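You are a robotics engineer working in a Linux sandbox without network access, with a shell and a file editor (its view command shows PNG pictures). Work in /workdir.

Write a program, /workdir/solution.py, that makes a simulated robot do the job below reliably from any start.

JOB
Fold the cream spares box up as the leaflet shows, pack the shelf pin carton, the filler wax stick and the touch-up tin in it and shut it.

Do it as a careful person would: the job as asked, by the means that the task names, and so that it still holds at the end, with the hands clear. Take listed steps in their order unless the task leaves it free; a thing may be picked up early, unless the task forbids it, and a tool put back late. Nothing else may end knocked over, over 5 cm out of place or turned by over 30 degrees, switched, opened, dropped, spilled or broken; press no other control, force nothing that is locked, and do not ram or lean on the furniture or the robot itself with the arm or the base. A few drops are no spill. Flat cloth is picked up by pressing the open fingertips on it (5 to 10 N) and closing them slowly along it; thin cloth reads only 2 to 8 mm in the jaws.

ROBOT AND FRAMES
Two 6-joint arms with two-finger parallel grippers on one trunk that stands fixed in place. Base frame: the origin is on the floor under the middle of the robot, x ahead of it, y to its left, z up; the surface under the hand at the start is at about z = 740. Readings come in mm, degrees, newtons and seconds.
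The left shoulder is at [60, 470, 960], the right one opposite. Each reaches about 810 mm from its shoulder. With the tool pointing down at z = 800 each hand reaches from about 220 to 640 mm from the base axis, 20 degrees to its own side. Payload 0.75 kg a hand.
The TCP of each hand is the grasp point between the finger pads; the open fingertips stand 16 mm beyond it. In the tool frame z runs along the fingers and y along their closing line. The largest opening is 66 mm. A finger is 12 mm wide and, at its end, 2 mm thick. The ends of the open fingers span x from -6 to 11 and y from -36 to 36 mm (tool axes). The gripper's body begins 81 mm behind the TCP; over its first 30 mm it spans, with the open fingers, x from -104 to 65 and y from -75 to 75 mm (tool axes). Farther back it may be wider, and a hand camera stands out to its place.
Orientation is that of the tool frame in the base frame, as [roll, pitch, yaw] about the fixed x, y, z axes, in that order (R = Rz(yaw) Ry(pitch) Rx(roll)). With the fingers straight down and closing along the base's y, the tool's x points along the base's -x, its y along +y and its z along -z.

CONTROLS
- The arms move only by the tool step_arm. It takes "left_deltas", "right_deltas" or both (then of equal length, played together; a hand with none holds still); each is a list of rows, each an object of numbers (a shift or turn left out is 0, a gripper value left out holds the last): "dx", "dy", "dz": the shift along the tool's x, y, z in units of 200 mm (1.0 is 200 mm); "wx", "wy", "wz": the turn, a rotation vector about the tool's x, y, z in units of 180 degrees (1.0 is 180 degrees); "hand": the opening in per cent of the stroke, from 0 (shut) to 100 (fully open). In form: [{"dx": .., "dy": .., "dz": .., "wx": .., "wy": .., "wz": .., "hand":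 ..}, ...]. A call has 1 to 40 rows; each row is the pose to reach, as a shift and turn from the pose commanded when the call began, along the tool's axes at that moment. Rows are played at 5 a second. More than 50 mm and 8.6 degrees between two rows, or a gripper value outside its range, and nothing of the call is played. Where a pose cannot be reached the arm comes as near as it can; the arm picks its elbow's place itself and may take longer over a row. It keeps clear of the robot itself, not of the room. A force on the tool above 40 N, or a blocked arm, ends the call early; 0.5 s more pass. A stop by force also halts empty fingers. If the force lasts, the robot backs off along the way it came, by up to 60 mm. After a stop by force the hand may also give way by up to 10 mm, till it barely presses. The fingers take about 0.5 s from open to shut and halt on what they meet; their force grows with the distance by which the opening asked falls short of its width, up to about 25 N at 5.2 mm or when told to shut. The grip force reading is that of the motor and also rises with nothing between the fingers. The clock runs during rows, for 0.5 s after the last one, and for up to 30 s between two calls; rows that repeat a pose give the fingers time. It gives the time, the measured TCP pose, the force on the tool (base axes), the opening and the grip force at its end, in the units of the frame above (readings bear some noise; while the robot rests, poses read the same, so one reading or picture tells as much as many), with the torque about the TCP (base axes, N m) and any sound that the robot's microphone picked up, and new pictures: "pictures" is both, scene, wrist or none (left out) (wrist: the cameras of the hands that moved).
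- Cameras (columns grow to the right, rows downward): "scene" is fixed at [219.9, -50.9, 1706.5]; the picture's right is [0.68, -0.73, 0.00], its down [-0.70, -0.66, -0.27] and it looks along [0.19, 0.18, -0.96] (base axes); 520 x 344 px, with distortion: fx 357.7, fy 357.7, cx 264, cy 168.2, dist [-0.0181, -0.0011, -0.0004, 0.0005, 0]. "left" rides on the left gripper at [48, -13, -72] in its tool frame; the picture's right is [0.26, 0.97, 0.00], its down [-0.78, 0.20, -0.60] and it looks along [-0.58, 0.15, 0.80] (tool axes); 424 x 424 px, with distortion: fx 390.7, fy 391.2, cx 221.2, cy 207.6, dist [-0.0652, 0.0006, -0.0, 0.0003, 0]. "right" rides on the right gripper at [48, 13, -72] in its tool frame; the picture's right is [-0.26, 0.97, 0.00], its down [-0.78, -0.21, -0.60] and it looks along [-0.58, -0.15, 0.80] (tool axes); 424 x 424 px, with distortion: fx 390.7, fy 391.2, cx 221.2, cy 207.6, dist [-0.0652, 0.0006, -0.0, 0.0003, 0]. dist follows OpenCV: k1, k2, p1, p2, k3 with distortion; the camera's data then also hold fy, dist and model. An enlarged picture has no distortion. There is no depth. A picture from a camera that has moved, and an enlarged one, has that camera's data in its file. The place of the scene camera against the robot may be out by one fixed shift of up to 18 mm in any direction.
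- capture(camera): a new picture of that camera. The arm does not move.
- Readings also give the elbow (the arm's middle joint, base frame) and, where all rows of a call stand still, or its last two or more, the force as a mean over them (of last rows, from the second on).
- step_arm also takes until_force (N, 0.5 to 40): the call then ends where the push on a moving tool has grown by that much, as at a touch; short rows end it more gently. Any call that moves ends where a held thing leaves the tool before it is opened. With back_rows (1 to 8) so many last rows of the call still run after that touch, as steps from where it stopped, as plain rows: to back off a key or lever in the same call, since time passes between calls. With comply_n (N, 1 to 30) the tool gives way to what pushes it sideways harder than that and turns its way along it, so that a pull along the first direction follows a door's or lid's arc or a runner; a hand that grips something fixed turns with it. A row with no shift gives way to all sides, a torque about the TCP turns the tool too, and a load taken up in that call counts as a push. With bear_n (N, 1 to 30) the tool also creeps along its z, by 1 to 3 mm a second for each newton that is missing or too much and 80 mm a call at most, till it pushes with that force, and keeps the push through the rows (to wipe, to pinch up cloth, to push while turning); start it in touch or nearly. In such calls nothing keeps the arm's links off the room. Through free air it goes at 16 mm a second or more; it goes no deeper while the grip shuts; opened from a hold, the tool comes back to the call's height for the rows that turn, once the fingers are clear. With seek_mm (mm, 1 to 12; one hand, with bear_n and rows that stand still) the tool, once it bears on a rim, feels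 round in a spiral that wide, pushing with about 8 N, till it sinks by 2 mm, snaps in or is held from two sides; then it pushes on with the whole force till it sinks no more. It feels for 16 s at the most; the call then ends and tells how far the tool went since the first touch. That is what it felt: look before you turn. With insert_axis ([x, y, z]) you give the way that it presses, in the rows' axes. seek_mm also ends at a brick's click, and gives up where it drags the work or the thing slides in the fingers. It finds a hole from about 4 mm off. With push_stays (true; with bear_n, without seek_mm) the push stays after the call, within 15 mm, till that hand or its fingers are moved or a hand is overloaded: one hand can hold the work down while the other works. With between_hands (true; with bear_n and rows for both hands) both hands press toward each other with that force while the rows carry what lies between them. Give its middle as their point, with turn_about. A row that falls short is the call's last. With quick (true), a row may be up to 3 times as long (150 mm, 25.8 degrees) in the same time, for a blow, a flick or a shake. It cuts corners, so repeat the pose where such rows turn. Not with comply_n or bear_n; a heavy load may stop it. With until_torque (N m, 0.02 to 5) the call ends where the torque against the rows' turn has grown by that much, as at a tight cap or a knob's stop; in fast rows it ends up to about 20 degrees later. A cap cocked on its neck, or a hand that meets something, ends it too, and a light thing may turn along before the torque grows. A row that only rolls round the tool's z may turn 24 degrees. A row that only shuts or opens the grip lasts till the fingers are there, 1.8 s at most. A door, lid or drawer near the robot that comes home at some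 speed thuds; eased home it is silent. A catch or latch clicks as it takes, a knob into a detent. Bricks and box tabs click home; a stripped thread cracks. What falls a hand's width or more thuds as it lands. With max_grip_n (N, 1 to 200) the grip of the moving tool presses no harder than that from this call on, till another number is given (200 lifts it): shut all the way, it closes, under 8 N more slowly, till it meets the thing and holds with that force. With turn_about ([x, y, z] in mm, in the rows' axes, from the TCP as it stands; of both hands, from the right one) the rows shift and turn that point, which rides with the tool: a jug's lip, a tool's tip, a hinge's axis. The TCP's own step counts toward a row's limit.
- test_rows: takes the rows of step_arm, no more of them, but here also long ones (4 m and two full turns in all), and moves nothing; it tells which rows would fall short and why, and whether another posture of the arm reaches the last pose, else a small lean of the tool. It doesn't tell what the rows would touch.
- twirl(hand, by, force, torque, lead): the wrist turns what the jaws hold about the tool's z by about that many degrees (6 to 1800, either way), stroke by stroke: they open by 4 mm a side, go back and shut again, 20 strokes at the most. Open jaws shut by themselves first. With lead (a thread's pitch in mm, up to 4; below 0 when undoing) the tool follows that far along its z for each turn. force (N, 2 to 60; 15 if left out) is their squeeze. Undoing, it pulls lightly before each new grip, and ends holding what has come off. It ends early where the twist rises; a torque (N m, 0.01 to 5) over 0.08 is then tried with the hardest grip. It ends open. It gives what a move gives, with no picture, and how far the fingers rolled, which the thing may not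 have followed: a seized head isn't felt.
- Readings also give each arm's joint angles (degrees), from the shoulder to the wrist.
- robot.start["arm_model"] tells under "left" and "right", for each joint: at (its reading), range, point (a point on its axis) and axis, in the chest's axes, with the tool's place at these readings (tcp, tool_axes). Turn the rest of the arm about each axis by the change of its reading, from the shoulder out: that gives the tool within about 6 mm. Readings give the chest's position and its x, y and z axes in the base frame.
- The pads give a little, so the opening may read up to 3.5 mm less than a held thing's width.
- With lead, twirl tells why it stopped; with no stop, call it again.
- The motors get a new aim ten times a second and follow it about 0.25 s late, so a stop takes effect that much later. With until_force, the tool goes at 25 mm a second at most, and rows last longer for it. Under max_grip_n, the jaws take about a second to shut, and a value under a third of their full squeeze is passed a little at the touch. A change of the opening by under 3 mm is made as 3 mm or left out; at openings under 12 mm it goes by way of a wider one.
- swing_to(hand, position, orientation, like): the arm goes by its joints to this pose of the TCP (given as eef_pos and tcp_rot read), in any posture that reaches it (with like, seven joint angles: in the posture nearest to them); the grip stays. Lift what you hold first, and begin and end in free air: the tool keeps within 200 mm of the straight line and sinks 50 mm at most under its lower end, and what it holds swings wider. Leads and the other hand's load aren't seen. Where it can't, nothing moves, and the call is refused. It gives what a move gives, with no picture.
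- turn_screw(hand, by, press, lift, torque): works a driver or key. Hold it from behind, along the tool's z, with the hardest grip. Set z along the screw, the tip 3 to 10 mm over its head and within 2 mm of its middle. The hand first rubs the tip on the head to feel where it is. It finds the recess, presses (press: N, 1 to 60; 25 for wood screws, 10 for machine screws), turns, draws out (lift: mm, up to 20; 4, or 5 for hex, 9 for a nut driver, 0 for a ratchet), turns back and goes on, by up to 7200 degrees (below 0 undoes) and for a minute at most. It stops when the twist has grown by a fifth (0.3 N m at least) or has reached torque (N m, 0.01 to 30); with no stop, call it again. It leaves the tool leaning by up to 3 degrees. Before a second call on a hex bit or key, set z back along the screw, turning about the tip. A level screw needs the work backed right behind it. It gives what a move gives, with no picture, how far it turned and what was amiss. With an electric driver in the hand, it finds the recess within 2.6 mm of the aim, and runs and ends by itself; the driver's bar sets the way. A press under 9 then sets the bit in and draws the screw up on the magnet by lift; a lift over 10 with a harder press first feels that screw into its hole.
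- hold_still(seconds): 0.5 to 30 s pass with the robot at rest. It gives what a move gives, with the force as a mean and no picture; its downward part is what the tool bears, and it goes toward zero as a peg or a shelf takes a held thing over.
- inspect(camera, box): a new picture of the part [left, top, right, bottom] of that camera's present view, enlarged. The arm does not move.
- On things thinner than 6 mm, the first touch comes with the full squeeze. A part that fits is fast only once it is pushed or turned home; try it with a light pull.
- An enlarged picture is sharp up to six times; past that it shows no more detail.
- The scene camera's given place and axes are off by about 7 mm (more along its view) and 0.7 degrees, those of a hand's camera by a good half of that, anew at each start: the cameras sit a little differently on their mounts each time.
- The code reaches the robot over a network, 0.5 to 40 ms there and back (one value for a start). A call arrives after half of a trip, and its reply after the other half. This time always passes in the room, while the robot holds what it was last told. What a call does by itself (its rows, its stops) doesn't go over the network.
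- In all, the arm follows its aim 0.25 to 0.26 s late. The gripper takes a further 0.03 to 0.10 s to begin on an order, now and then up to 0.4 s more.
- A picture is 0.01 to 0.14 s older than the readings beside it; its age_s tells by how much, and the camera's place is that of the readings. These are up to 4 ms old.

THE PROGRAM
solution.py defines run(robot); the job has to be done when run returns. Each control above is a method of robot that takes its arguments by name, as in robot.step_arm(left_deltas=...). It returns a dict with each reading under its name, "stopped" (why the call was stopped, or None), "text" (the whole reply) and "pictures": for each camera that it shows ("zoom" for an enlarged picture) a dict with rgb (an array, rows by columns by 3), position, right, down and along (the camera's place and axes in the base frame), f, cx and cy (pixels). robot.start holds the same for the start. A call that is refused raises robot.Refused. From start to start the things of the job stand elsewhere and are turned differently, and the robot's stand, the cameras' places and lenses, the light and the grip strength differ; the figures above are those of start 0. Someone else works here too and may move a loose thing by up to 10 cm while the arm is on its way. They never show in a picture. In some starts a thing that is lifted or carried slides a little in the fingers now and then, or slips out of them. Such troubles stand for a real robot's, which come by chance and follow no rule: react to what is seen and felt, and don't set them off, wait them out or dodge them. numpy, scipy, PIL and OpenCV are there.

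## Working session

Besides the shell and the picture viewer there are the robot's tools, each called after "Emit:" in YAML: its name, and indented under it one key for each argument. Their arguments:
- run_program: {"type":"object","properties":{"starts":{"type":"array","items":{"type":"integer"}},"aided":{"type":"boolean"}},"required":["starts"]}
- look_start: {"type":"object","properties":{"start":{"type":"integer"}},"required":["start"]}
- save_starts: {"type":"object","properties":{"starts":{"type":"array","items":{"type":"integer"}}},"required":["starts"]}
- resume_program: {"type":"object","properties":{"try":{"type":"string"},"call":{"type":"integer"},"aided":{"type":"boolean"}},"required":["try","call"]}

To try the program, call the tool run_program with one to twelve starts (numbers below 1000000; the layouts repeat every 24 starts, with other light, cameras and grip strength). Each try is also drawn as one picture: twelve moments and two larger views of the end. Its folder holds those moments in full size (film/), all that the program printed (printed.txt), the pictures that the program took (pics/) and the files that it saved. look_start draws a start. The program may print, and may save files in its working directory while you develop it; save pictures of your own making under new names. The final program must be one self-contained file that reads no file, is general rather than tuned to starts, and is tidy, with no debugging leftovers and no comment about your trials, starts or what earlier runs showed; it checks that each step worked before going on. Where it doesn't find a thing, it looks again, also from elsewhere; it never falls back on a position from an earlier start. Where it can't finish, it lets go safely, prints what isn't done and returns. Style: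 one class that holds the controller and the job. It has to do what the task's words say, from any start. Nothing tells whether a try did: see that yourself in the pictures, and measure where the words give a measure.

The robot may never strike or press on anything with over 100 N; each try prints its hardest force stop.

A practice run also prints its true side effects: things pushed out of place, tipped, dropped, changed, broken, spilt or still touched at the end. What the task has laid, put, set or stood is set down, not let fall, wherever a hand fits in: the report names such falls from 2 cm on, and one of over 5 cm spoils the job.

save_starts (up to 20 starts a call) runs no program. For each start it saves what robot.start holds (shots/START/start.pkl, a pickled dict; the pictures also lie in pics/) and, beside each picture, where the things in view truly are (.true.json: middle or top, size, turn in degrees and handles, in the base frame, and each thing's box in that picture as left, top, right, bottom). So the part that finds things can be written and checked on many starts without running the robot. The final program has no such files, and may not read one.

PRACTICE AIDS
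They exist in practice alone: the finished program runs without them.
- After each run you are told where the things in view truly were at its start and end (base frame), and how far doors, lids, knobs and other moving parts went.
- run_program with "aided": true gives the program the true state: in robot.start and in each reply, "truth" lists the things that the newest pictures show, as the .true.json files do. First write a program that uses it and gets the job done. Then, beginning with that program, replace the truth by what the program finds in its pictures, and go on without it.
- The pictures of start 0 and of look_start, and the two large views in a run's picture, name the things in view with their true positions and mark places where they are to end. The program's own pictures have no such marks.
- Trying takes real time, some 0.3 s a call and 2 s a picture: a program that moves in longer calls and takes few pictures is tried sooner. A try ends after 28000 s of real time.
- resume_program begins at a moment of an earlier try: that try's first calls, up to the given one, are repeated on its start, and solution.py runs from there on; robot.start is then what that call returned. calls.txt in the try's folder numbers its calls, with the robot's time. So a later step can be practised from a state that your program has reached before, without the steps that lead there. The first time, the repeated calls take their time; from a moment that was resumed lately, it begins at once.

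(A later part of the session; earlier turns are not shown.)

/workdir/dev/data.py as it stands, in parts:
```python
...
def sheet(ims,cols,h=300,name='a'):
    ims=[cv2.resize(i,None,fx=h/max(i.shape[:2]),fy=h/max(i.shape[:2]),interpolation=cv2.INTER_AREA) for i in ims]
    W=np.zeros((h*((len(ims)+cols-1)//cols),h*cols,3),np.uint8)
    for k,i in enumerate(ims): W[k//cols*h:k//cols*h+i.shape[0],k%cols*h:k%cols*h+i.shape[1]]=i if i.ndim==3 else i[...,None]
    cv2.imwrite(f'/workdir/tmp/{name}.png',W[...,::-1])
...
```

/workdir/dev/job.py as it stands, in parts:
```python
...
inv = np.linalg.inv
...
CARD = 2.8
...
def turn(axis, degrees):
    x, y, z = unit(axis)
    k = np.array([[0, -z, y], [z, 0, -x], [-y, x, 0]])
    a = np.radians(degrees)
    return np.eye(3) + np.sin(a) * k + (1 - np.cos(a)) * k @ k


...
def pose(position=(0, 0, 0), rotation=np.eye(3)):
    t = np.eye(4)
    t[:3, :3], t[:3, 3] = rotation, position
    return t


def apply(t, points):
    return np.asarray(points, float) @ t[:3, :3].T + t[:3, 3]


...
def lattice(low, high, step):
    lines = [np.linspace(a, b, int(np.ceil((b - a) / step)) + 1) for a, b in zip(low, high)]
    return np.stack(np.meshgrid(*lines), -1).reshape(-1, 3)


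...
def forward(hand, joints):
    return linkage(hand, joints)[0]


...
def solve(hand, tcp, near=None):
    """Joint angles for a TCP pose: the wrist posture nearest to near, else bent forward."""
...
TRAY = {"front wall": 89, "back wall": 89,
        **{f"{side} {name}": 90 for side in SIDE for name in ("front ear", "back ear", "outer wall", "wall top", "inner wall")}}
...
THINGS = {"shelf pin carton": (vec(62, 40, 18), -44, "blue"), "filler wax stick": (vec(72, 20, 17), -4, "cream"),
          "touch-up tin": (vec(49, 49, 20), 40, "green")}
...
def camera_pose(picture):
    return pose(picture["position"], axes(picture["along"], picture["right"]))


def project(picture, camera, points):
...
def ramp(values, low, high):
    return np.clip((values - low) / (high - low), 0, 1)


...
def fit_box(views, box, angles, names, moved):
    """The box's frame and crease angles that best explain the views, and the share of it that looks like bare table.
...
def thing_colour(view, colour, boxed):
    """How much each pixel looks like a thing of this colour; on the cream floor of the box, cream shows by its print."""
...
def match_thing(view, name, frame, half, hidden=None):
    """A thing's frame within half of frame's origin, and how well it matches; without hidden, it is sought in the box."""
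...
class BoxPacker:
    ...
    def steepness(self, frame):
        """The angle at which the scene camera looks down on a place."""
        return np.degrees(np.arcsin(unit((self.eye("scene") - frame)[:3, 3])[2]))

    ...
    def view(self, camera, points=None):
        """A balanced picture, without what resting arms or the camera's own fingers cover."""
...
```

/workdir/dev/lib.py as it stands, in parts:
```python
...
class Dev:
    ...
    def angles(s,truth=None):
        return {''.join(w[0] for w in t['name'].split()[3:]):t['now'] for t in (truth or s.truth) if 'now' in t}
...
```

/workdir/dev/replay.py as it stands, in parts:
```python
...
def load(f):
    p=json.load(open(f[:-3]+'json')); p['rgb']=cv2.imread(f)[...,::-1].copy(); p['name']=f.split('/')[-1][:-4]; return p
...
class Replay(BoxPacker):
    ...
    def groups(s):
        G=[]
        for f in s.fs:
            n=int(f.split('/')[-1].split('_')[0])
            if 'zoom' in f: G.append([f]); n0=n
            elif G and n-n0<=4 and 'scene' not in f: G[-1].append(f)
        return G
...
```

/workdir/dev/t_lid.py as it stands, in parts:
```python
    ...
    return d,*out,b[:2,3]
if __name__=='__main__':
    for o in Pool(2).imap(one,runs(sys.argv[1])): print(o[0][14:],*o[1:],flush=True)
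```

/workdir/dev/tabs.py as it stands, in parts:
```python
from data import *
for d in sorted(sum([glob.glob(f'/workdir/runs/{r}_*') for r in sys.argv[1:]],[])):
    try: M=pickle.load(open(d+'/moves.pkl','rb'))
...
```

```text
truly, at the end (base frame, mm): cream spares box middle [352.0, 1.0, 741.0], turned -90.0 degrees; cream spares box left wall top middle [353.0, 91.0, 803.0], turned to 86.8 degrees (shut 90.0, open 0.0); cream spares box right wall top middle [352.0, -89.0, 803.0], turned to 87.6 degrees (shut 90.0, open 0.0); cream spares box left outer wall middle [353.0, 94.0, 772.0], turned to 89.6 degrees (shut 90.0, open 0.0); cream spares box right outer wall middle [352.0, -93.0, 772.0], turned to 89.6 degrees (shut 90.0, open 0.0); cream spares box left inner wall middle [353.0, 87.0, 773.0], turned to 92.5 degrees (shut 90.0, open 0.0); cream spares box left lid wing middle [354.0, 83.0, 778.0], turned to 90.9 degrees (shut 90.0, open 0.0); cream spares box left front ear middle [322.0, 91.0, 771.0], turned to 89.8 degrees (shut 90.0, open 0.0); cream spares box right inner wall middle [352.0, -85.0, 773.0], turned to 91.8 degrees (shut 90.0, open 0.0); cream spares box right lid wing middle [353.0, -80.0, 778.0], turned to 92.0 degrees (shut 90.0, open 0.0); cream spares box right front ear middle [321.0, -89.0, 771.0], turned to 90.0 degrees (shut 90.0, open 0.0); cream spares box lid middle [353.0, 1.0, 800.0], turned to 91.5 degrees (shut 90.0, open 0.0); cream spares box back wall middle [406.0, 1.0, 772.0], turned to 91.1 degrees (shut 90.0, open 0.0); cream spares box tuck flap middle [301.0, 1.0, 771.0], turned to 88.1 degrees (shut 90.0, open 0.0); cream spares box front wall middle [298.0, 1.0, 772.0], turned to 89.4 degrees (shut 90.0,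 open 0.0); leaflet middle [700.0, -102.0, 873.0], turned -93.0 degrees
truly, parts that move: cream spares box left inner wall turns from 90 (shut) to 0 (open) degrees: 0 at the start, 0 to 109.6 on the way, 92.5 at the end; cream spares box right back ear turns from 90 (shut) to 0 (open) degrees: 0 at the start, 0 to 172 on the way, 90 at the end; cream spares box left wall top turns from 90 (shut) to 0 (open) degrees: 0 at the start, 0 to 97.4 on the way, 86.8 at the end; cream spares box back wall turns from 90 (shut) to 0 (open) degrees: -0 at the start, -0 to 91.1 on the way, 91.1 at the end; cream spares box right outer wall turns from 90 (shut) to 0 (open) degrees: -0 at the start, -0 to 90.4 on the way, 89.6 at the end; cream spares box left outer wall turns from 90 (shut) to 0 (open) degrees: -0 at the start, -0.1 to 91 on the way, 89.6 at the end; cream spares box left back ear turns from 90 (shut) to 0 (open) degrees: 0 at the start, 0 to 172 on the way, 89.8 at the end; cream spares box right wall top turns from 90 (shut) to 0 (open) degrees: 0 at the start, 0 to 98.1 on the way, 87.6 at the end
The box is folded, packed and shut.

start 48007: the program ran to its end; ended at 1345 s after 895 calls; force stops 0; side effects: none; picture: runs/104_start48007/film.png
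truly, at the start (base frame, mm): cream spares box middle [305.0, 94.0, 741.0], turned -114.0 degrees; shelf pin carton middle [244.0, 304.0, 749.0], turned 172.0 degrees; cream spares box inside top [308.0, 92.0, 743.0], turned -114.0 degrees; filler wax stick middle [560.0, 355.0, 748.0], turned 170.0 degrees; touch-up tin middle [458.0, -213.0, 750.0], turned 154.0 degrees; cream spares box right outer wall middle [254.0, -20.0, 741.0], turned to -0.0 degrees (shut 90.0, open 0.0); cream spares box right back ear middle [335.0, -44.0, 741.0], turned to 0.0 degrees (shut 90.0, open 0.0); cream spares box right wall top middle [241.0, -51.0, 741.0], turned to 0.0 degrees (shut 90.0, open 0.0); cream spares box right inner wall middle [227.0, -81.0, 741.0], turned to 0.0 degrees (shut 90.0, open 0.0); cream spares box right front ear middle [183.0, 23.0, 741.0], turned to -0.0 degrees (shut 90.0, open 0.0); cream spares box back wall middle [382.0, 60.0, 741.0], turned to -0.0 degrees (shut 90.0, open 0.0); cream spares box right lid wing middle [416.0, -69.0, 741.0], turned to 0.0 degrees (shut 90.0, open 0.0); cream spares box front wall middle [227.0, 128.0, 741.0], turned to 0.0 degrees (shut 90.0, open 0.0); cream spares box lid middle [458.0, 26.0, 741.0], turned to -0.0 degrees (shut 90.0, open 0.0); cream spares box left inner wall middle [382.0, 269.0, 741.0], turned to 0.0 degrees (shut 90.0, open 0.0); cream spares box left wall top middle [368.0, 238.0, 741.0], turned to 0.0 degrees (shut 90.0, open 0.0)
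truly, at the end (base frame, mm): cream spares box left wall top middle [352.0, 95.0, 803.0], turned to 87.1 degrees (shut 90.0, open 0.0); cream spares box right wall top middle [342.0, -85.0, 803.0], turned to 87.1 degrees (shut 90.0, open 0.0); cream spares box left outer wall middle [352.0, 99.0, 772.0], turned to 89.6 degrees (shut 90.0, open 0.0); cream spares box left inner wall middle [352.0, 92.0, 773.0], turned to 92.3 degrees (shut 90.0, open 0.0); cream spares box left lid wing middle [353.0, 87.0, 778.0], turned to 91.5 degrees (shut 90.0, open 0.0); cream spares box left front ear middle [321.0, 97.0, 771.0], turned to 89.5 degrees (shut 90.0, open 0.0); cream spares box right outer wall middle [342.0, -88.0, 772.0], turned to 89.6 degrees (shut 90.0, open 0.0); cream spares box right inner wall middle [342.0, -81.0, 773.0], turned to 92.3 degrees (shut 90.0, open 0.0); cream spares box right lid wing middle [344.0, -76.0, 778.0], turned to 92.0 degrees (shut 90.0, open 0.0); cream spares box right front ear middle [312.0, -83.0, 771.0], turned to 90.0 degrees (shut 90.0, open 0.0); cream spares box lid middle [347.0, 5.0, 800.0], turned to 91.5 degrees (shut 90.0, open 0.0); cream spares box back wall middle [400.0, 2.0, 772.0], turned to 91.1 degrees (shut 90.0, open 0.0); cream spares box front wall middle [293.0, 8.0, 772.0], turned to 89.3 degrees (shut 90.0, open 0.0); cream spares box tuck flap middle [296.0, 8.0, 771.0], turned to 88.1 degrees (shut 90.0, open 0.0)
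truly, parts that move: cream spares box right outer wall turns from 90 (shut) to 0 (open) degrees: -0 at the start, -0 to 90.4 on the way, 89.6 at the end; cream spares box right back ear turns from 90 (shut) to 0 (open) degrees: 0 at the start, 0 to 172 on the way, 90 at the end; cream spares box right wall top turns from 90 (shut) to 0 (open) degrees: 0 at the start, 0 to 98.2 on the way, 87.1 at the end; cream spares box right inner wall turns from 90 (shut) to 0 (open) degrees: 0 at the start, 0 to 109.9 on the way, 92.3 at the end; cream spares box right front ear turns from 90 (shut) to 0 (open) degrees: -0 at the start, -26.6 to 165.4 on the way, 90 at the end; cream spares box back wall turns from 90 (shut) to 0 (open) degrees: -0 at the start, -0 to 91.1 on the way, 91.1 at the end; cream spares box right lid wing turns from 90 (shut) to 0 (open) degrees: 0 at the start, 0 to 155 on the way, 92 at the end; cream spares box front wall turns from 90 (shut) to 0 (open) degrees: 0 at the start, 0 to 146 on the way, 89.3 at the end
The box is folded, packed and shut.

start 48008: the program ran to its end; ended at 1477 s after 984 calls; force stops 1, the hardest at 40 N; side effects: none; picture: runs/104_start48008/film.png
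truly, at the start (base frame, mm): cream spares box middle [316.0, 17.0, 741.0], turned -114.0 degrees; shelf pin carton middle [359.0, 287.0, 749.0], turned -52.0 degrees; cream spares box inside top [320.0, 15.0, 743.0], turned -114.0 degrees; filler wax stick middle [232.0, 305.0, 748.0], turned -169.0 degrees; touch-up tin middle [399.0, -236.0, 750.0], turned -118.0 degrees; cream spares box left inner wall middle [395.0, 191.0, 741.0], turned to 0.0 degrees (shut 90.0, open 0.0); cream spares box left wall top middle [382.0, 161.0, 741.0], turned to 0.0 degrees (shut 90.0, open 0.0); cream spares box left outer wall middle [368.0, 130.0, 741.0], turned to -0.0 degrees (shut 90.0, open 0.0); cream spares box right outer wall middle [265.0, -96.0, 741.0], turned to -0.0 degrees (shut 90.0, open 0.0); cream spares box left front ear middle [288.0, 155.0, 741.0], turned to -0.0 degrees (shut 90.0, open 0.0); cream spares box right wall top middle [251.0, -127.0, 741.0], turned to 0.0 degrees (shut 90.0, open 0.0); cream spares box right back ear middle [345.0, -121.0, 741.0], turned to 0.0 degrees (shut 90.0, open 0.0); cream spares box right front ear middle [194.0, -52.0, 741.0], turned to -0.0 degrees (shut 90.0, open 0.0); cream spares box right inner wall middle [238.0, -157.0, 741.0], turned to 0.0 degrees (shut 90.0, open 0.0); cream spares box left back ear middle [439.0, 86.0, 741.0], turned to 0.0 degrees (shut 90.0, open 0.0); cream spares box back wall middle [394.0, -18.0, 741.0], turned to -0.0 degrees (shut 90.0, open 0.0)
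truly, at the end (base frame, mm): cream spares box middle [349.0, 1.0, 741.0], turned -91.0 degrees; cream spares box left wall top middle [350.0, 91.0, 803.0], turned to 86.1 degrees (shut 90.0, open 0.0); cream spares box right wall top middle [347.0, -89.0, 803.0], turned to 89.8 degrees (shut 90.0, open 0.0); cream spares box left outer wall middle [350.0, 95.0, 772.0], turned to 89.6 degrees (shut 90.0, open 0.0); cream spares box right outer wall middle [347.0, -92.0, 772.0], turned to 89.6 degrees (shut 90.0, open 0.0); cream spares box left inner wall middle [350.0, 88.0, 773.0], turned to 93.3 degrees (shut 90.0, open 0.0); cream spares box left lid wing middle [351.0, 82.0, 778.0], turned to 92.2 degrees (shut 90.0, open 0.0); cream spares box left front ear middle [319.0, 92.0, 771.0], turned to 89.5 degrees (shut 90.0, open 0.0); cream spares box right lid wing middle [348.0, -81.0, 778.0], turned to 90.6 degrees (shut 90.0, open 0.0); cream spares box right inner wall middle [347.0, -85.0, 773.0], turned to 89.6 degrees (shut 90.0, open 0.0); cream spares box lid middle [349.0, 1.0, 800.0], turned to 91.5 degrees (shut 90.0, open 0.0); cream spares box back wall middle [402.0, 0.0, 772.0], turned to 91.0 degrees (shut 90.0, open 0.0); cream spares box tuck flap middle [297.0, 2.0, 771.0], turned to 88.1 degrees (shut 90.0, open 0.0); cream spares box front wall middle [294.0, 2.0, 772.0], turned to 89.3 degrees (shut 90.0, open 0.0); leaflet middle [697.0, 124.0, 873.0], turned -90.0 degrees
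truly, parts that move: cream spares box left inner wall turns from 90 (shut) to 0 (open) degrees: 0 at the start, 0 to 110.1 on the way, 93.3 at the end; cream spares box left wall top turns from 90 (shut) to 0 (open) degrees: 0 at the start, 0 to 92.3 on the way, 86.1 at the end; cream spares box left outer wall turns from 90 (shut) to 0 (open) degrees: -0 at the start, -0 to 91.7 on the way, 89.6 at the end; cream spares box right outer wall turns from 90 (shut) to 0 (open) degrees: -0 at the start, -0.1 to 90.4 on the way, 89.6 at the end; cream spares box left front ear turns from 90 (shut) to 0 (open) degrees: -0 at the start, -23.5 to 167.5 on the way, 89.5 at the end; cream spares box right wall top turns from 90 (shut) to 0 (open) degrees: 0 at the start, -0.1 to 98.5 on the way, 89.8 at the end; cream spares box right back ear turns from 90 (shut) to 0 (open) degrees: 0 at the start, -0.1 to 172 on the way, 90 at the end; cream spares box right front ear turns from 90 (shut) to 0 (open) degrees: -0 at the start, -23.5 to 163.7 on the way, 90 at the end
Trouble while trying to fold the back wall: stopped in row 1 (left hand): the force on the tool passed its limit at 40 N (the readings are from after the stop); the commanded pose is now the measured one
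The box is folded, packed and shut.

start 48009: the program ran to its end; ended at 1372 s after 934 calls; force stops 0; side effects: none; picture: runs/104_start48009/film.png
truly, at the start (base frame, mm): cream spares box middle [229.0, 44.0, 741.0], turned -95.0 degrees; shelf pin carton middle [328.0, 294.0, 749.0], turned 118.0 degrees; cream spares box inside top [233.0, 44.0, 743.0], turned -95.0 degrees; filler wax stick middle [424.0, 280.0, 748.0], turned 172.0 degrees; touch-up tin middle [448.0, -238.0, 750.0], turned -93.0 degrees; cream spares box right back ear middle [301.0, -77.0, 741.0], turned to 0.0 degrees (shut 90.0, open 0.0); cream spares box back wall middle [313.0, 36.0, 741.0], turned to -0.0 degrees (shut 90.0, open 0.0); cream spares box right outer wall middle [217.0, -79.0, 741.0], turned to -0.0 degrees (shut 90.0, open 0.0); cream spares box left back ear middle [322.0, 150.0, 741.0], turned to 0.0 degrees (shut 90.0, open 0.0); cream spares box right lid wing middle [386.0, -75.0, 741.0], turned to 0.0 degrees (shut 90.0, open 0.0); cream spares box right wall top middle [214.0, -113.0, 741.0], turned to 0.0 degrees (shut 90.0, open 0.0); cream spares box left lid wing middle [405.0, 132.0, 741.0], turned to 0.0 degrees (shut 90.0, open 0.0); cream spares box left inner wall middle [247.0, 235.0, 741.0], turned to 0.0 degrees (shut 90.0, open 0.0); cream spares box left wall top middle [243.0, 201.0, 741.0], turned to 0.0 degrees (shut 90.0, open 0.0); cream spares box lid middle [395.0, 29.0, 741.0], turned to -0.0 degrees (shut 90.0, open 0.0); cream spares box left outer wall middle [240.0, 168.0, 741.0], turned to -0.0 degrees (shut 90.0, open 0.0)
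truly, at the end (base frame, mm): cream spares box left wall top middle [352.0, 97.0, 803.0], turned to 87.0 degrees (shut 90.0, open 0.0); cream spares box right wall top middle [344.0, -83.0, 803.0], turned to 87.4 degrees (shut 90.0, open 0.0); cream spares box left outer wall middle [352.0, 101.0, 772.0], turned to 89.6 degrees (shut 90.0, open 0.0); cream spares box left inner wall middle [351.0, 93.0, 773.0], turned to 92.3 degrees (shut 90.0, open 0.0); cream spares box left lid wing middle [352.0, 88.0, 778.0], turned to 92.2 degrees (shut 90.0, open 0.0); cream spares box left front ear middle [321.0, 98.0, 771.0], turned to 89.5 degrees (shut 90.0, open 0.0); cream spares box right outer wall middle [344.0, -86.0, 772.0], turned to 89.6 degrees (shut 90.0, open 0.0); cream spares box right inner wall middle [345.0, -79.0, 773.0], turned to 91.9 degrees (shut 90.0, open 0.0); cream spares box right lid wing middle [346.0, -74.0, 778.0], turned to 91.7 degrees (shut 90.0, open 0.0); cream spares box right front ear middle [314.0, -81.0, 771.0], turned to 90.0 degrees (shut 90.0, open 0.0); cream spares box lid middle [348.0, 7.0, 800.0], turned to 91.5 degrees (shut 90.0, open 0.0); cream spares box back wall middle [401.0, 5.0, 772.0], turned to 91.1 degrees (shut 90.0, open 0.0); cream spares box front wall middle [294.0, 9.0, 772.0], turned to 89.3 degrees (shut 90.0, open 0.0); cream spares box tuck flap middle [297.0, 9.0, 771.0], turned to 88.1 degrees (shut 90.0, open 0.0); leaflet middle [669.0, 110.0, 873.0], turned -81.0 degrees
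truly, parts that move: cream spares box right back ear turns from 90 (shut) to 0 (open) degrees: 0 at the start, 0 to 172 on the way, 90 at the end; cream spares box back wall turns from 90 (shut) to 0 (open) degrees: -0 at the start, -0 to 91.1 on the way, 91.1 at the end; cream spares box right outer wall turns from 90 (shut) to 0 (open) degrees: -0 at the start, -0 to 90.4 on the way, 89.6 at the end; cream spares box left back ear turns from 90 (shut) to 0 (open) degrees: 0 at the start, 0 to 172 on the way, 89.5 at the end; cream spares box right lid wing turns from 90 (shut) to 0 (open) degrees: 0 at the start, 0 to 154.4 on the way, 91.7 at the end; cream spares box right wall top turns from 90 (shut) to 0 (open) degrees: 0 at the start, -0.1 to 98 on the way, 87.4 at the end; cream spares box left lid wing turns from 90 (shut) to 0 (open) degrees: 0 at the start, 0 to 155 on the way, 92.2 at the end; cream spares box left inner wall turns from 90 (shut) to 0 (open) degrees: 0 at the start, 0 to 110.4 on the way, 92.3 at the end
The box is folded, packed and shut.

start 48010: the program ran to its end; ended at 1376 s after 910 calls; force stops 0; side effects: none; picture: runs/104_start48010/film.png
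truly, at the start (base frame, mm): cream spares box middle [333.0, 141.0, 741.0], turned -110.0 degrees; shelf pin carton middle [327.0, 438.0, 749.0], turned 164.0 degrees; cream spares box inside top [337.0, 139.0, 743.0], turned -110.0 degrees; filler wax stick middle [455.0, 389.0, 748.0], turned -88.0 degrees; touch-up tin middle [430.0, -120.0, 750.0], turned -75.0 degrees; cream spares box right wall top middle [279.0, -8.0, 741.0], turned to 0.0 degrees (shut 90.0, open 0.0); cream spares box right outer wall middle [290.0, 24.0, 741.0], turned to -0.0 degrees (shut 90.0, open 0.0); cream spares box right inner wall middle [267.0, -39.0, 741.0], turned to 0.0 degrees (shut 90.0, open 0.0); cream spares box right back ear middle [372.0, 5.0, 741.0], turned to 0.0 degrees (shut 90.0, open 0.0); cream spares box right front ear middle [216.0, 63.0, 741.0], turned to -0.0 degrees (shut 90.0, open 0.0); cream spares box left inner wall middle [400.0, 320.0, 741.0], turned to 0.0 degrees (shut 90.0, open 0.0); cream spares box left wall top middle [388.0, 289.0, 741.0], turned to 0.0 degrees (shut 90.0, open 0.0); cream spares box right lid wing middle [455.0, -16.0, 741.0], turned to 0.0 degrees (shut 90.0, open 0.0); cream spares box back wall middle [413.0, 111.0, 741.0], turned to -0.0 degrees (shut 90.0, open 0.0); cream spares box left outer wall middle [376.0, 257.0, 741.0], turned to -0.0 degrees (shut 90.0, open 0.0); cream spares box front wall middle [254.0, 170.0, 741.0], turned to 0.0 degrees (shut 90.0, open 0.0)
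truly, at the end (base frame, mm): cream spares box middle [351.0, 7.0, 741.0], turned -93.0 degrees; cream spares box left wall top middle [356.0, 98.0, 803.0], turned to 85.7 degrees (shut 90.0, open 0.0); cream spares box right wall top middle [346.0, -83.0, 803.0], turned to 90.1 degrees (shut 90.0, open 0.0); cream spares box left outer wall middle [356.0, 101.0, 772.0], turned to 89.6 degrees (shut 90.0, open 0.0); cream spares box left inner wall middle [355.0, 94.0, 773.0], turned to 93.6 degrees (shut 90.0, open 0.0); cream spares box right outer wall middle [346.0, -86.0, 772.0], turned to 89.6 degrees (shut 90.0, open 0.0); cream spares box left lid wing middle [356.0, 89.0, 778.0], turned to 91.9 degrees (shut 90.0, open 0.0); cream spares box right inner wall middle [347.0, -79.0, 773.0], turned to 89.2 degrees (shut 90.0, open 0.0); cream spares box right lid wing middle [348.0, -74.0, 778.0], turned to 91.8 degrees (shut 90.0, open 0.0); cream spares box right front ear middle [316.0, -81.0, 771.0], turned to 90.0 degrees (shut 90.0, open 0.0); cream spares box lid middle [351.0, 7.0, 800.0], turned to 91.5 degrees (shut 90.0, open 0.0); cream spares box back wall middle [404.0, 5.0, 772.0], turned to 91.0 degrees (shut 90.0, open 0.0); cream spares box front wall middle [297.0, 10.0, 772.0], turned to 89.4 degrees (shut 90.0, open 0.0); cream spares box tuck flap middle [300.0, 10.0, 771.0], turned to 88.1 degrees (shut 90.0, open 0.0)
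truly, parts that move: cream spares box right wall top turns from 90 (shut) to 0 (open) degrees: 0 at the start, 0 to 98 on the way, 90.1 at the end; cream spares box right outer wall turns from 90 (shut) to 0 (open) degrees: -0 at the start, -0 to 90.4 on the way, 89.6 at the end; cream spares box right inner wall turns from 90 (shut) to 0 (open) degrees: 0 at the start, 0 to 109.6 on the way, 89.2 at the end; cream spares box right back ear turns from 90 (shut) to 0 (open) degrees: 0 at the start, 0 to 172 on the way, 90 at the end; cream spares box right front ear turns from 90 (shut) to 0 (open) degrees: -0 at the start, -25.1 to 163.9 on the way, 90 at the end; cream spares box left inner wall turns from 90 (shut) to 0 (open) degrees: 0 at the start, 0 to 109.7 on the way, 93.6 at the end; cream spares box left wall top turns from 90 (shut) to 0 (open) degrees: 0 at the start, 0 to 89.3 on the way, 85.7 at the end; cream spares box right lid wing turns from 90 (shut) to 0 (open) degrees: 0 at the start, 0 to 154.5 on the way, 91.8 at the end
The box is folded, packed and shut.
```

```bash
cd /workdir/dev; ls ../runs/104_start48000/pics | grep zoom.png | awk -F_ '$1>700' | tr '\n' ' '; cat packed.py; python packed.py 104
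```

```text
1001_zoom.png 1002_zoom.png 1060_zoom.png 1065_zoom.png 1066_zoom.png 1073_zoom.png 1076_zoom.png 1077_zoom.png 1135_zoom.png 1140_zoom.png 715_zoom.png 720_zoom.png 721_zoom.png 726_zoom.png 731_zoom.png 753_zoom.png 758_zoom.png 765_zoom.png 772_zoom.png 776_zoom.png 777_zoom.png 835_zoom.png 840_zoom.png 841_zoom.png 848_zoom.png 851_zoom.png 852_zoom.png 910_zoom.png 915_zoom.png 916_zoom.png 923_zoom.png 926_zoom.png 927_zoom.png 985_zoom.png 990_zoom.png 991_zoom.png 998_zoom.png import glob,sys
from PIL import Image,ImageDraw
ds=sorted(glob.glob(f'/workdir/runs/{sys.argv[1]}_*')); W=Image.new('RGB',(1200,800))
for k,d in enumerate(ds):
    fs=sorted(glob.glob(d+'/pics/*zoom.png'),key=lambda f:int(f.split('/')[-1].split('_')[0]))
    for j,f in enumerate((fs[-15],fs[-1])):
        i=Image.open(f).convert('RGB'); i=i.crop((88,0,432,344)).resize((200,200),Image.LANCZOS); ImageDraw.Draw(i).text((3,3),d.split('start')[-1],fill=(0,255,0)); W.paste(i,((k%3)*400+j*200,k//3*200))
W.save('/workdir/tmp/a.png')
```

View /workdir/tmp/a.png

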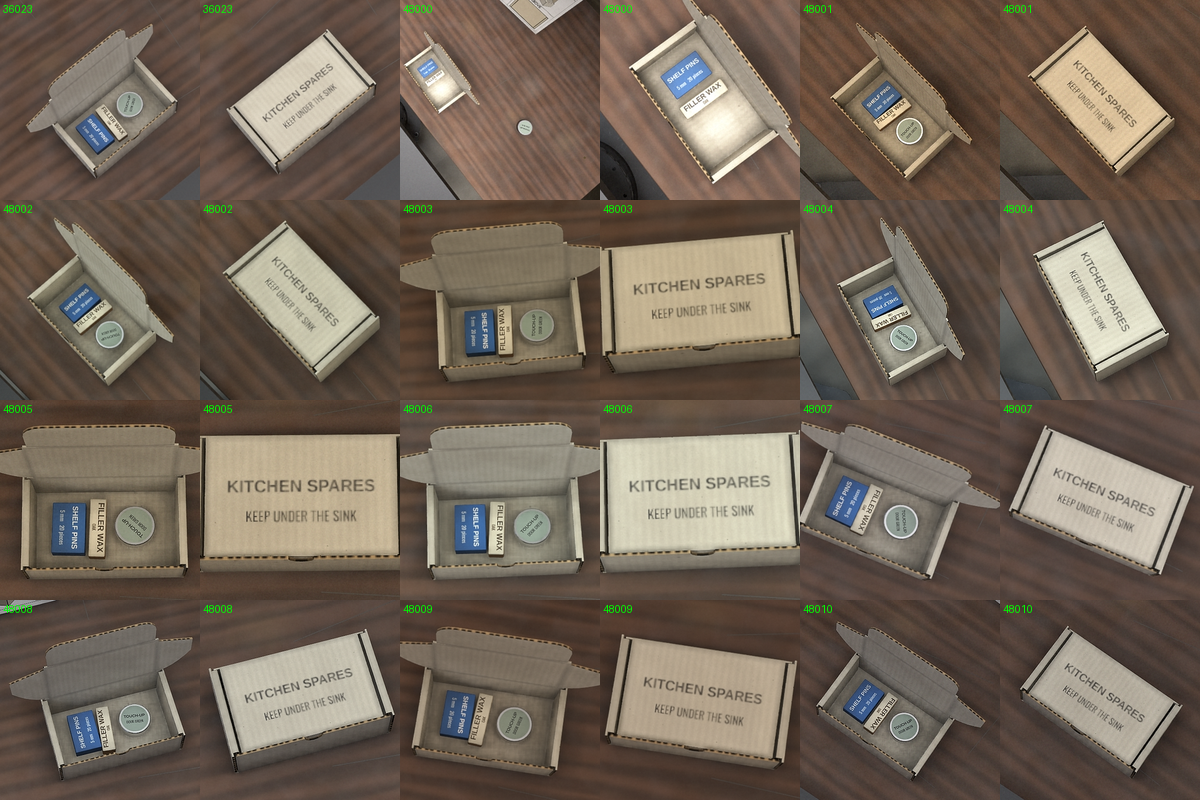

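```bash
cd /workdir/dev; cat > mk_packed.py <<'E'
"""Collects views of the packed tray from unaided runs -> tmp/pk/RUN.pkl"""
from replay import *
from multiprocessing import Pool
os.makedirs('/workdir/tmp/pk',exist_ok=True)
def do(d):
    out='/workdir/tmp/pk/'+d.split('/')[-1]+'.pkl'
    if os.path.exists(out): return
    try: s=Replay(d)
    except Exception as e: print(d,'cal',repr(e)[:80]); return
    G=s.groups(); tc={}
    def views(g):
        for f in g[1:]:
            h=f[:-4].split('_')[-1]; tc[h]=s.tilt[h]@forward(h,solve(h,camera_pose(load(f))@inv(s.nominal[h]))+s.offset[h])
        return s.views(g)
    s.tcp=lambda h: tc[h]
    s.box=pose((350,0,s.box[2,3]),turn(Z,-90)); s.angles.update(TRAY); R=[]
    num=lambda f:int(f.split('/')[-1].split('_')[0])
    for g,h in zip(G,G[1:]):
        if len(g)==3 and len(h)==1 and num(g[0])>560 and num(h[0])==num(g[2])+1:
            v=views(g); s.box,s.angles,m=fit_box(v,s.box,s.angles,[],False)
            R.append(dict(files=h+g[1:],box=s.box,tc=dict(tc),m=m))
    pickle.dump(R,open(out,'wb')); print(d.split('/')[-1][4:].replace('start',''),len(R),end='; ',flush=True)
if __name__=='__main__':
    Pool(2).map(do,[d for r in('060','079','080','082','101','102','104')+tuple(sys.argv[1:]) for d in sorted(glob.glob(f'/workdir/runs/{r}_*'))],1)
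E
OMP_NUM_THREADS=1 timeout 570 python mk_packed.py
```

```text
240 3; 242 3; 243 3; 244 3; 246 4; 247 4; 250 0; 248 3; 252 3; 253 3; 254 0; 260 3; 265 2; 269 3; 273 3; 275 4; 279 2; 280 3; 281 3; 282 3; 283 4; 285 4; 286 4; 1200 4; 287 3; 1202 3; 1203 3; 1204 3; 1206 3; 1207 4; 1208 3; 1210 3; 1212 3; 1213 3; 1214 4; 1220 3; 2401 2; 2405 4; 2409 3; 2411 3; 2415 3; 2416 4; 2417 4; 2418 3; 2419 3; 2421 3; 2422 4; 2423 3; 154203 3; 23400 4; 23401 3; 23402 3; 477308 3; 477309 3; 5010 3; 606 6; 610 3; 71047 4; 9100 3; 36008 2; 9101 3; 36011 3; 36009 6; 36012 3; 36013 4; 36014 5; 36015 3; 36016 3; 36017 3; 36019 3; 36022 3; 36023 7; 36023 4; 48001 3; 48000 7; 48002 4; 48003 4; 48004 3; 48005 3; 48007 3; 48006 4; 48008 3; 48009 4; 48010 3; 
```

```bash
cd /workdir/dev; grep -n -i -B8 -A6 "stop" ../runs/104_start48008/calls.txt | head -40; awk '$2>330 && $2<420' ../runs/104_start48008/calls.txt | awk '{printf "%s %s %s; ",$1,$2,substr($4,1,5)}'; ls ../runs/104_start48008/film
```

```text
257 331.2 hold_; 258 333.5 step_; 259 336.0 step_; 260 337.5 swing; 261 338.6 step_; 262 343.2 step_; 263 345.1 swing; 264 346.2 step_; 265 346.2 inspe; 266 347.2 hold_; 267 347.2 captu; 268 348.3 hold_; 269 348.3 captu; 270 350.2 inspe; 271 351.2 hold_; 272 351.2 captu; 273 352.2 hold_; 274 352.2 captu; 275 355.8 swing; 276 357.5 step_; 277 359.6 step_; 278 361.6 step_; 279 363.1 step_; 280 365.0 swing; 281 366.1 step_; 282 366.1 inspe; 283 367.1 hold_; 284 367.1 captu; 285 369.3 step_; 286 370.6 step_; 287 371.5 step_; 288 373.0 step_; 289 375.9 step_; 290 382.5 hold_; 291 384.0 step_; 292 385.9 step_; 293 385.9 inspe; 294 386.9 hold_; 295 386.9 captu; 296 389.6 step_; 297 390.7 step_; 298 395.2 step_; 299 403.7 hold_; 300 406.0 step_; 301 408.6 step_; 302 410.1 swing; 303 411.2 step_; 304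 415.7 step_; 305 417.6 swing; 306 418.7 step_; 307 418.7 inspe; 308 419.7 hold_; 309 419.7 captu; 00_0s.png
01_46s.png
02_86s.png
03_126s.png
04_206s.png
05_323s.png
06_515s.png
07_671s.png
08_830s.png
09_974s.png
10_1204s.png
11_1477s.png
```

```bash
cd /workdir/dev; cat > t_packed.py <<'E'
from replay import *
from multiprocessing import Pool
def rows(f):
    d='/workdir/runs/'+f.split('/')[-1][:-4]; s=Replay(d)
    for r in pickle.load(open(f,'rb')):
        s.tcp=lambda h:r['tc'][h]; s.box=r['box']; yield s,r,s.views(r['files'])
def do(f):
    o=[]
    for s,r,V in rows(f):
        S=np.array([[match_thing(v,n,s.box@pose((mid,0,CARD)),(half,36))[1] for n in THINGS] for v,(mid,half) in zip(V,((0,70),(30,40),(-30,40)))])
        o.append((f.split('/')[-1][:-4],r['files'][0],s.steepness(s.box),S))
    return o
if __name__=='__main__':
    R=sum(Pool(2).map(do,sorted(glob.glob('/workdir/tmp/pk/*.pkl')),1),[])
    if not os.path.exists('/workdir/tmp/pk_labels.pkl'): pickle.dump({f:S.max(0)>.13 for _,f,_,S in R},open('/workdir/tmp/pk_labels.pkl','wb'))
    L=pickle.load(open('/workdir/tmp/pk_labels.pkl','rb')); pickle.dump(R,open('/workdir/tmp/pk_scores.pkl','wb'))
    for j,n in enumerate(THINGS):
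        for cam,fn in (('scene',lambda S:S[0,j]),('hands',lambda S:S[1:,j].max())):
            for lab in(True,False):
                X=sorted([(round(float(fn(S)),3),d[9:]+':'+f.split('/')[-1][:-9]) for d,f,st,S in R if L.get(f,S.max(0)>.13)[j]==lab and (cam=='hands' or st>58)],reverse=not lab)
                print(n[:6],cam,lab,len(X),'med',X[len(X)//2][0],*X[:7])
E
OMP_NUM_THREADS=1 timeout 570 python t_packed.py
```

```text
shelf  scene True 246 med 0.712 (0.453, '1200:766') (0.458, '1200:735') (0.466, '1200:702') (0.489, '48000:1065') (0.489, '48000:1140') (0.494, '48000:840') (0.494, '48000:990')
shelf  scene False 14 med 0.0 (0.0, '48009:728') (0.0, '36023:845') (0.0, '36023:819') (0.0, '36023:792') (0.0, '36023:766') (0.0, '36023:739') (0.0, '36023:713')
shelf  hands True 263 med 0.754 (0.599, '1214:736') (0.601, '48000:720') (0.603, '1214:730') (0.609, '48000:731') (0.626, '48000:1065') (0.627, '247:699') (0.628, '48000:990')
shelf  hands False 16 med 0.0 (0.0, '606:713') (0.0, '48009:728') (0.0, '36023:845') (0.0, '36023:819') (0.0, '36023:792') (0.0, '36023:766') (0.0, '36023:739')
filler scene True 196 med 0.335 (0.023, '610:748') (0.024, '260:727') (0.024, '48005:665') (0.024, '48009:754') (0.025, '36013:759') (0.025, '36013:765') (0.025, '48009:728')
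filler scene False 64 med 0.037 (0.093, '5010:776') (0.088, '477309:755') (0.086, '287:730') (0.084, '48008:806') (0.074, '2411:727') (0.072, '9101:664') (0.072, '283:779')
filler hands True 213 med 0.284 (0.13, '36009:802') (0.13, '36009:809') (0.13, '48004:778') (0.132, '244:747') (0.133, '36023:710') (0.133, '610:748') (0.134, '36023:819')
filler hands False 66 med 0.105 (0.129, '36012:770') (0.126, '477309:755') (0.125, '253:702') (0.124, '36014:758') (0.124, '2416:651') (0.122, '2411:727') (0.122, '1200:676')
touch- scene True 73 med 0.803 (0.697, '283:844') (0.705, '1200:766') (0.709, '1214:821') (0.729, '281:755') (0.731, '242:804') (0.741, '240:764') (0.746, '247:789')
touch- scene False 187 med 0.0 (0.001, '281:724') (0.001, '281:692') (0.0, '9101:696') (0.0, '9101:664') (0.0, '9100:788') (0.0, '9100:755') (0.0, '71047:779')
touch- hands True 77 med 0.831 (0.688, '477309:819') (0.709, '1214:821') (0.709, '247:789') (0.742, '1200:766') (0.774, '283:844') (0.794, '260:790') (0.799, '2415:819')
touch- hands False 202 med 0.0 (0.024, '273:766') (0.017, '1207:739') (0.016, '36013:791') (0.01, '1212:798') (0.009, '36014:811') (0.006, '1207:733') (0.005, '1200:735')
```

```bash
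cd /workdir/dev; awk '$2>419 && $2<560' ../runs/104_start48008/calls.txt | awk '{printf "%s %s %s; ",$1,$2,substr($4,1,5)}'
```

```text
308 419.7 hold_; 309 419.7 captu; 310 420.8 hold_; 311 420.8 captu; 312 422.6 inspe; 313 423.6 hold_; 314 423.6 captu; 315 424.7 hold_; 316 424.7 captu; 317 429.5 swing; 318 431.2 step_; 319 433.3 step_; 320 435.2 step_; 321 436.9 step_; 322 437.0 inspe; 323 438.0 hold_; 324 438.0 captu; 325 442.3 swing; 326 443.8 step_; 327 444.8 step_; 328 445.9 step_; 329 446.8 step_; 330 450.3 step_; 331 458.8 hold_; 332 460.9 step_; 333 461.7 step_; 334 462.4 swing; 335 463.1 swing; 336 463.8 step_; 337 464.9 step_; 338 467.5 step_; 339 469.8 swing; 340 470.7 step_; 341 471.4 step_; 342 474.5 step_; 343 476.2 swing; 344 478.2 step_; 345 478.2 inspe; 346 479.2 hold_; 347 479.2 captu; 348 480.3 hold_; 349 480.3 captu; 350 485.8 swing; 351 487.7 step_; 352 490.0 step_; 353 491.9 step_; 354 493.5 step_; 355 493.5 inspe; 356 494.5 hold_; 357 494.5 captu; 358 498.8 swing; 359 500.3 step_; 360 501.0 step_; 361 502.1 step_; 362 503.0 step_; 363 506.5 step_; 364 515.0 hold_; 365 517.2 step_; 366 518.1 step_; 367 519.0 step_; 368 519.0 inspe; 369 520.0 hold_; 370 520.0 captu; 371 522.6 step_; 372 523.7 step_; 373 524.4 step_; 374 525.5 step_; 375 526.4 step_; 376 529.9 step_; 377 538.4 hold_; 378 541.4 step_; 379 542.3 step_; 380 543.2 step_; 381 545.5 step_; 382 547.7 swing; 383 548.6 step_; 384 553.1 step_; 385 555.0 swing; 386 556.1 step_; 387 556.1 inspe; 388 557.1 hold_; 389 557.1 captu; 390 558.2 hold_; 391 558.2 captu; 
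```

```bash
cd /workdir/dev; cat > t_packed2.py <<'E'
from t_packed import *
from data import sheet,label
R=pickle.load(open('/workdir/tmp/pk_scores.pkl','rb'))
L={}
for d,f,st,S in R:
    l=S.max(0)>.13; n=int(f.split('/')[-1][:-9])
    l[1]=S[0,1]>.13 if st>58 else S[:,1].max()>.2
    if '48000' in d: l[1]=n>=758
    L[f]=l
pickle.dump(L,open('/workdir/tmp/pk_labels.pkl','wb'))
for cam,fn in (('scene',lambda S:S[0,1]),('hands',lambda S:S[1:,1].max())):
    for lab in(True,False):
        X=sorted([(round(float(fn(S)),3),d[9:]+':'+f.split('/')[-1][:-9]) for d,f,st,S in R if L[f][1]==lab and (cam=='hands' or st>58)],reverse=not lab)
        print(cam,lab,len(X),'med',X[len(X)//2][0],*X[:10])
ims=[]
for d,n in (('104_start48000',758),('102_start36013',759),('104_start48005',665),('102_start36009',802)):
    for s,r,V in rows(f'/workdir/tmp/pk/{d}.pkl'):
        if f'/{n}_' in r['files'][0]:
            for v in V:
                p=project(v,v['camera'],apply(s.box,lattice((-100,-60,0),(100,60,62),200))); a,b=p.min(0).astype(int).clip(0),p.max(0).astype(int)
                c=lambda im:im[a[1]:b[1],a[0]:b[0]]
                ims+=[c(v['rgb'].clip(0,255).astype(np.uint8)),c((255*thing_colour(v,'cream',True)).astype(np.uint8))]
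sheet(ims,6,230)
E
python t_packed2.py
```

```text
scene True 154 med 0.374 (0.046, '48000:1065') (0.051, '48000:840') (0.051, '48000:915') (0.052, '48000:990') (0.053, '48000:1140') (0.138, '285:797') (0.139, '2418:821') (0.142, '36017:837') (0.143, '285:766') (0.165, '247:789')
scene False 106 med 0.04 (0.125, '36011:853') (0.118, '2415:819') (0.109, '2416:740') (0.093, '5010:776') (0.09, '2415:787') (0.088, '477309:755') (0.086, '287:730') (0.084, '48008:806') (0.074, '2411:727') (0.072, '9101:664')
hands True 170 med 0.488 (0.13, '36009:802') (0.13, '36009:809') (0.138, '606:747') (0.143, '606:740') (0.156, '1204:814') (0.159, '5010:840') (0.159, '606:713') (0.167, '2422:838') (0.17, '48009:827') (0.171, '71047:810')
hands False 109 med 0.119 (0.525, '2415:787') (0.404, '2416:740') (0.301, '2415:819') (0.222, '36011:853') (0.185, '48005:665') (0.168, '273:734') (0.167, '280:676') (0.164, '36013:759') (0.161, '23402:749') (0.156, '2423:725')
```

View /workdir/tmp/a.png

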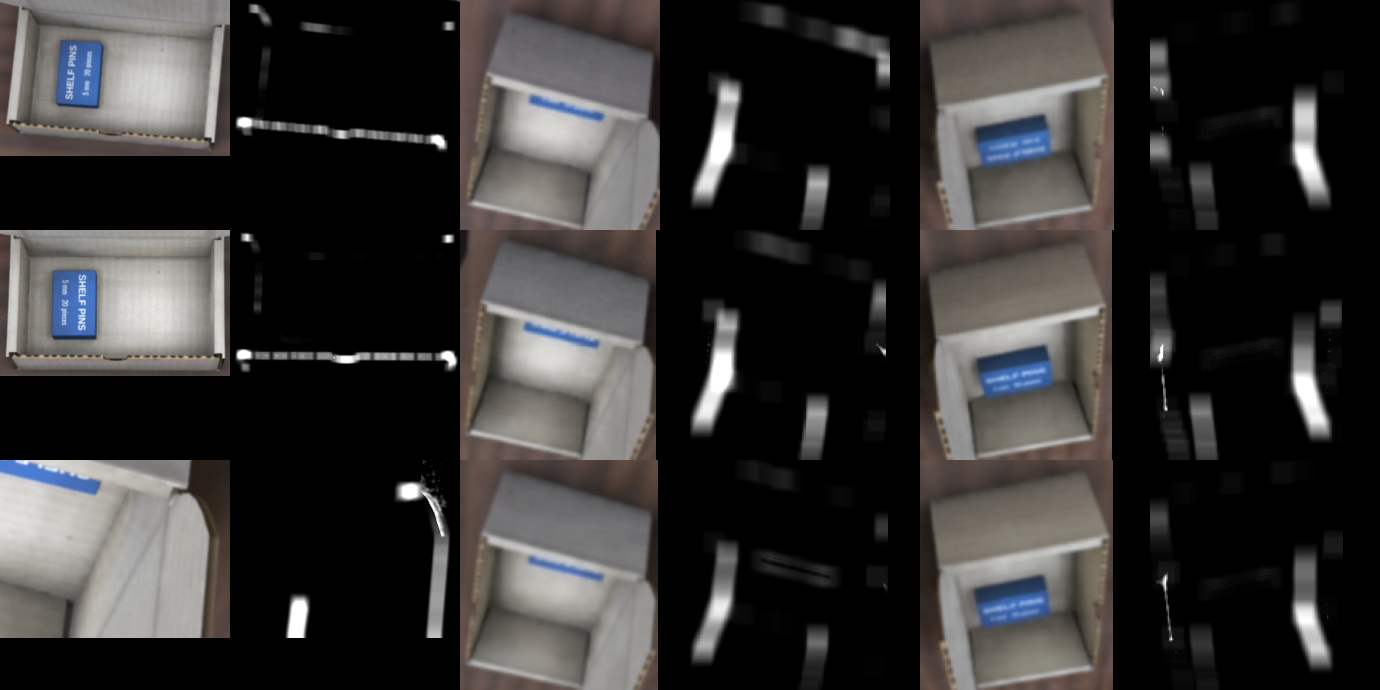

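```bash
cd /workdir/dev; cat > t_packed3.py <<'E'
from t_packed import *
import job
def variant(lo,hi,full,margin,ch=1):
    def tc(view,colour,boxed):
        r, g, b = cv2.split(view["rgb"] + 1)
        blue = cv2.morphologyEx(ramp((b - r) / (g + 10), 0.35, 0.85), cv2.MORPH_CLOSE, np.ones((7, 7)))
        green = ramp(r / g, 0.96, 0.92) * ramp(b / g, 1.16, 1.1) * ramp(g, 40, 60)
        c=(r,g,b)[ch]
        printed = ramp(c / cv2.morphologyEx(c, cv2.MORPH_CLOSE, np.ones((11, 11))), lo, hi)*view['uncovered']
        cream = ramp(cv2.blur(printed * (1 - cv2.dilate(np.maximum(blue, green), np.ones((13, 13)))), (15, 15)), 0, full)
        return np.maximum(cream * (1 - blue) * (1 - green), view["orange"])
    def f(s,v):
        job.thing_colour=tc
        m=np.zeros_like(v['uncovered']); cv2.fillConvexPoly(m,cv2.convexHull(project(v,v['camera'],apply(s.box,lattice((-84+margin,-52+margin,62),(84-margin,52-margin,62),200))).astype(np.int32)),1)
        return match_thing({**v,'uncovered':v['uncovered']*m},'filler wax stick',s.box@pose(CARD*Z),(70,36))[1]
    return f
VAR={a:variant(*a) for a in[(.8,.6,.25,6),(.88,.72,.25,6),(.92,.8,.25,6),(.88,.72,.25,6,2)]}
def do(f):
    return [(f.split('/')[-1][:-4],r['files'][0],s.steepness(s.box),{k:[fn(s,v) for v in V] for k,fn in VAR.items()}) for s,r,V in rows(f)]
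if __name__=='__main__':
    R=sum(Pool(2).map(do,sorted(glob.glob('/workdir/tmp/pk/*.pkl')),1),[]); pickle.dump(R,open('/workdir/tmp/pk3.pkl','wb'))
    L=pickle.load(open('/workdir/tmp/pk_labels.pkl','rb'))
    for d,f,st,S in R:
        t=d[9:]+':'+f.split('/')[-1][:-9]
        if t in('2415:787','2415:819','2416:740','36011:853'): L[f][1]=True
        if t in('36009:802','36009:809','606:713','606:740','606:747'): L[f][1]=False
    pickle.dump(L,open('/workdir/tmp/pk_labels.pkl','wb'))
    for k in VAR:
        print(k)
        for cam,fn in (('scene',lambda S:S[k][0]),('hands',lambda S:max(S[k][1:])),('all',lambda S:max(S[k]))):
            for lab in(True,False):
                X=sorted([(round(float(fn(S)),2),d[9:]+':'+f.split('/')[-1][:-9]) for d,f,st,S in R if L[f][1]==lab and (cam=='hands' or st>58)],reverse=not lab)
                print('  ',cam,lab,len(X),'med',X[len(X)//2][0],*[f'{a}@{b}' for a,b in X[:6]])
E
OMP_NUM_THREADS=1 timeout 570 python t_packed3.py
```

```text
(0.8, 0.6, 0.25, 6)
   scene True 158 med 0.36 0.05@48000:1065 0.05@48000:1140 0.05@48000:840 0.05@48000:915 0.05@48000:990 0.09@2415:787
   scene False 102 med 0.0 0.07@283:785 0.07@283:779 0.05@247:699 0.05@244:747 0.04@48010:730 0.04@247:705
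   hands True 169 med 0.74 0.13@2422:838 0.14@1204:814 0.16@23400:778 0.16@2418:821 0.16@286:795 0.16@287:793
   hands False 110 med 0.11 0.18@48005:665 0.17@273:734 0.16@36013:759 0.16@280:676 0.16@23402:749 0.15@606:713
   all True 158 med 0.75 0.16@2418:821 0.17@247:789 0.17@36017:837 0.18@36011:853 0.19@1206:750 0.2@2415:819
   all False 102 med 0.11 0.18@48005:665 0.17@273:734 0.16@36013:759 0.16@280:676 0.16@23402:749 0.15@48009:754
(0.88, 0.72, 0.25, 6)
   scene True 158 med 0.52 0.29@2416:740 0.35@36011:853 0.35@48003:752 0.36@48000:1065 0.36@48000:1140 0.36@48000:840
   scene False 102 med 0.03 0.19@283:785 0.19@283:779 0.19@244:747 0.16@36015:775 0.14@9100:755 0.14@48004:778
   hands True 169 med 0.71 0.23@2422:838 0.25@1206:750 0.26@1204:814 0.26@2418:821 0.28@269:723 0.29@71047:810
   hands False 110 med 0.26 0.38@36023:845 0.37@36023:792 0.36@48010:730 0.36@36023:819 0.36@36023:766 0.36@36023:686
   all True 158 med 0.74 0.35@36011:853 0.38@2418:821 0.38@36017:837 0.38@48003:789 0.39@252:828 0.4@248:821
   all False 102 med 0.26 0.38@36023:845 0.37@36023:792 0.36@48010:730 0.36@36023:819 0.36@36023:766 0.36@36023:686
(0.92, 0.8, 0.25, 6)
   scene True 158 med 0.58 0.37@2416:740 0.38@48008:880 0.41@48003:752 0.41@48003:789 0.42@252:828 0.43@2418:821
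   scene False 102 med 0.09 0.28@9100:755 0.23@283:785 0.23@244:747 0.22@283:779 0.22@1202:812 0.2@36014:758
   hands True 169 med 0.67 0.37@1200:766 0.37@2418:821 0.38@2421:841 0.38@2422:838 0.38@36014:843 0.38@36019:814
   hands False 110 med 0.46 0.5@36023:710 0.5@1202:812 0.49@36023:819 0.49@36023:792 0.49@286:732 0.48@9100:755
   all True 158 med 0.71 0.43@2418:821 0.43@36011:853 0.43@48003:789 0.44@1208:822 0.44@48008:880 0.45@5010:840
   all False 102 med 0.46 0.5@36023:710 0.5@1202:812 0.49@36023:819 0.49@36023:792 0.49@286:732 0.48@9100:755
(0.88, 0.72, 0.25, 6, 2)
   scene True 158 med 0.54 0.31@2416:740 0.36@48000:1140 0.36@48000:915 0.36@48000:990 0.37@48000:1065 0.37@48000:840
   scene False 102 med 0.04 0.2@283:779 0.19@283:785 0.19@244:747 0.18@9100:755 0.17@36015:775 0.14@48010:730
   hands True 169 med 0.7 0.27@2418:821 0.27@2422:838 0.29@269:723 0.31@286:795 0.31@477308:819 0.31@5010:840
   hands False 110 med 0.24 0.36@36023:845 0.36@36023:792 0.35@36023:819 0.34@48010:730 0.34@36023:766 0.34@36023:686
   all True 158 med 0.74 0.39@36011:853 0.4@48008:880 0.41@36017:837 0.42@2418:821 0.42@252:828 0.42@48006:795
   all False 102 med 0.24 0.36@36023:845 0.36@36023:792 0.35@36023:819 0.34@48010:730 0.34@36023:766 0.34@36023:686
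```

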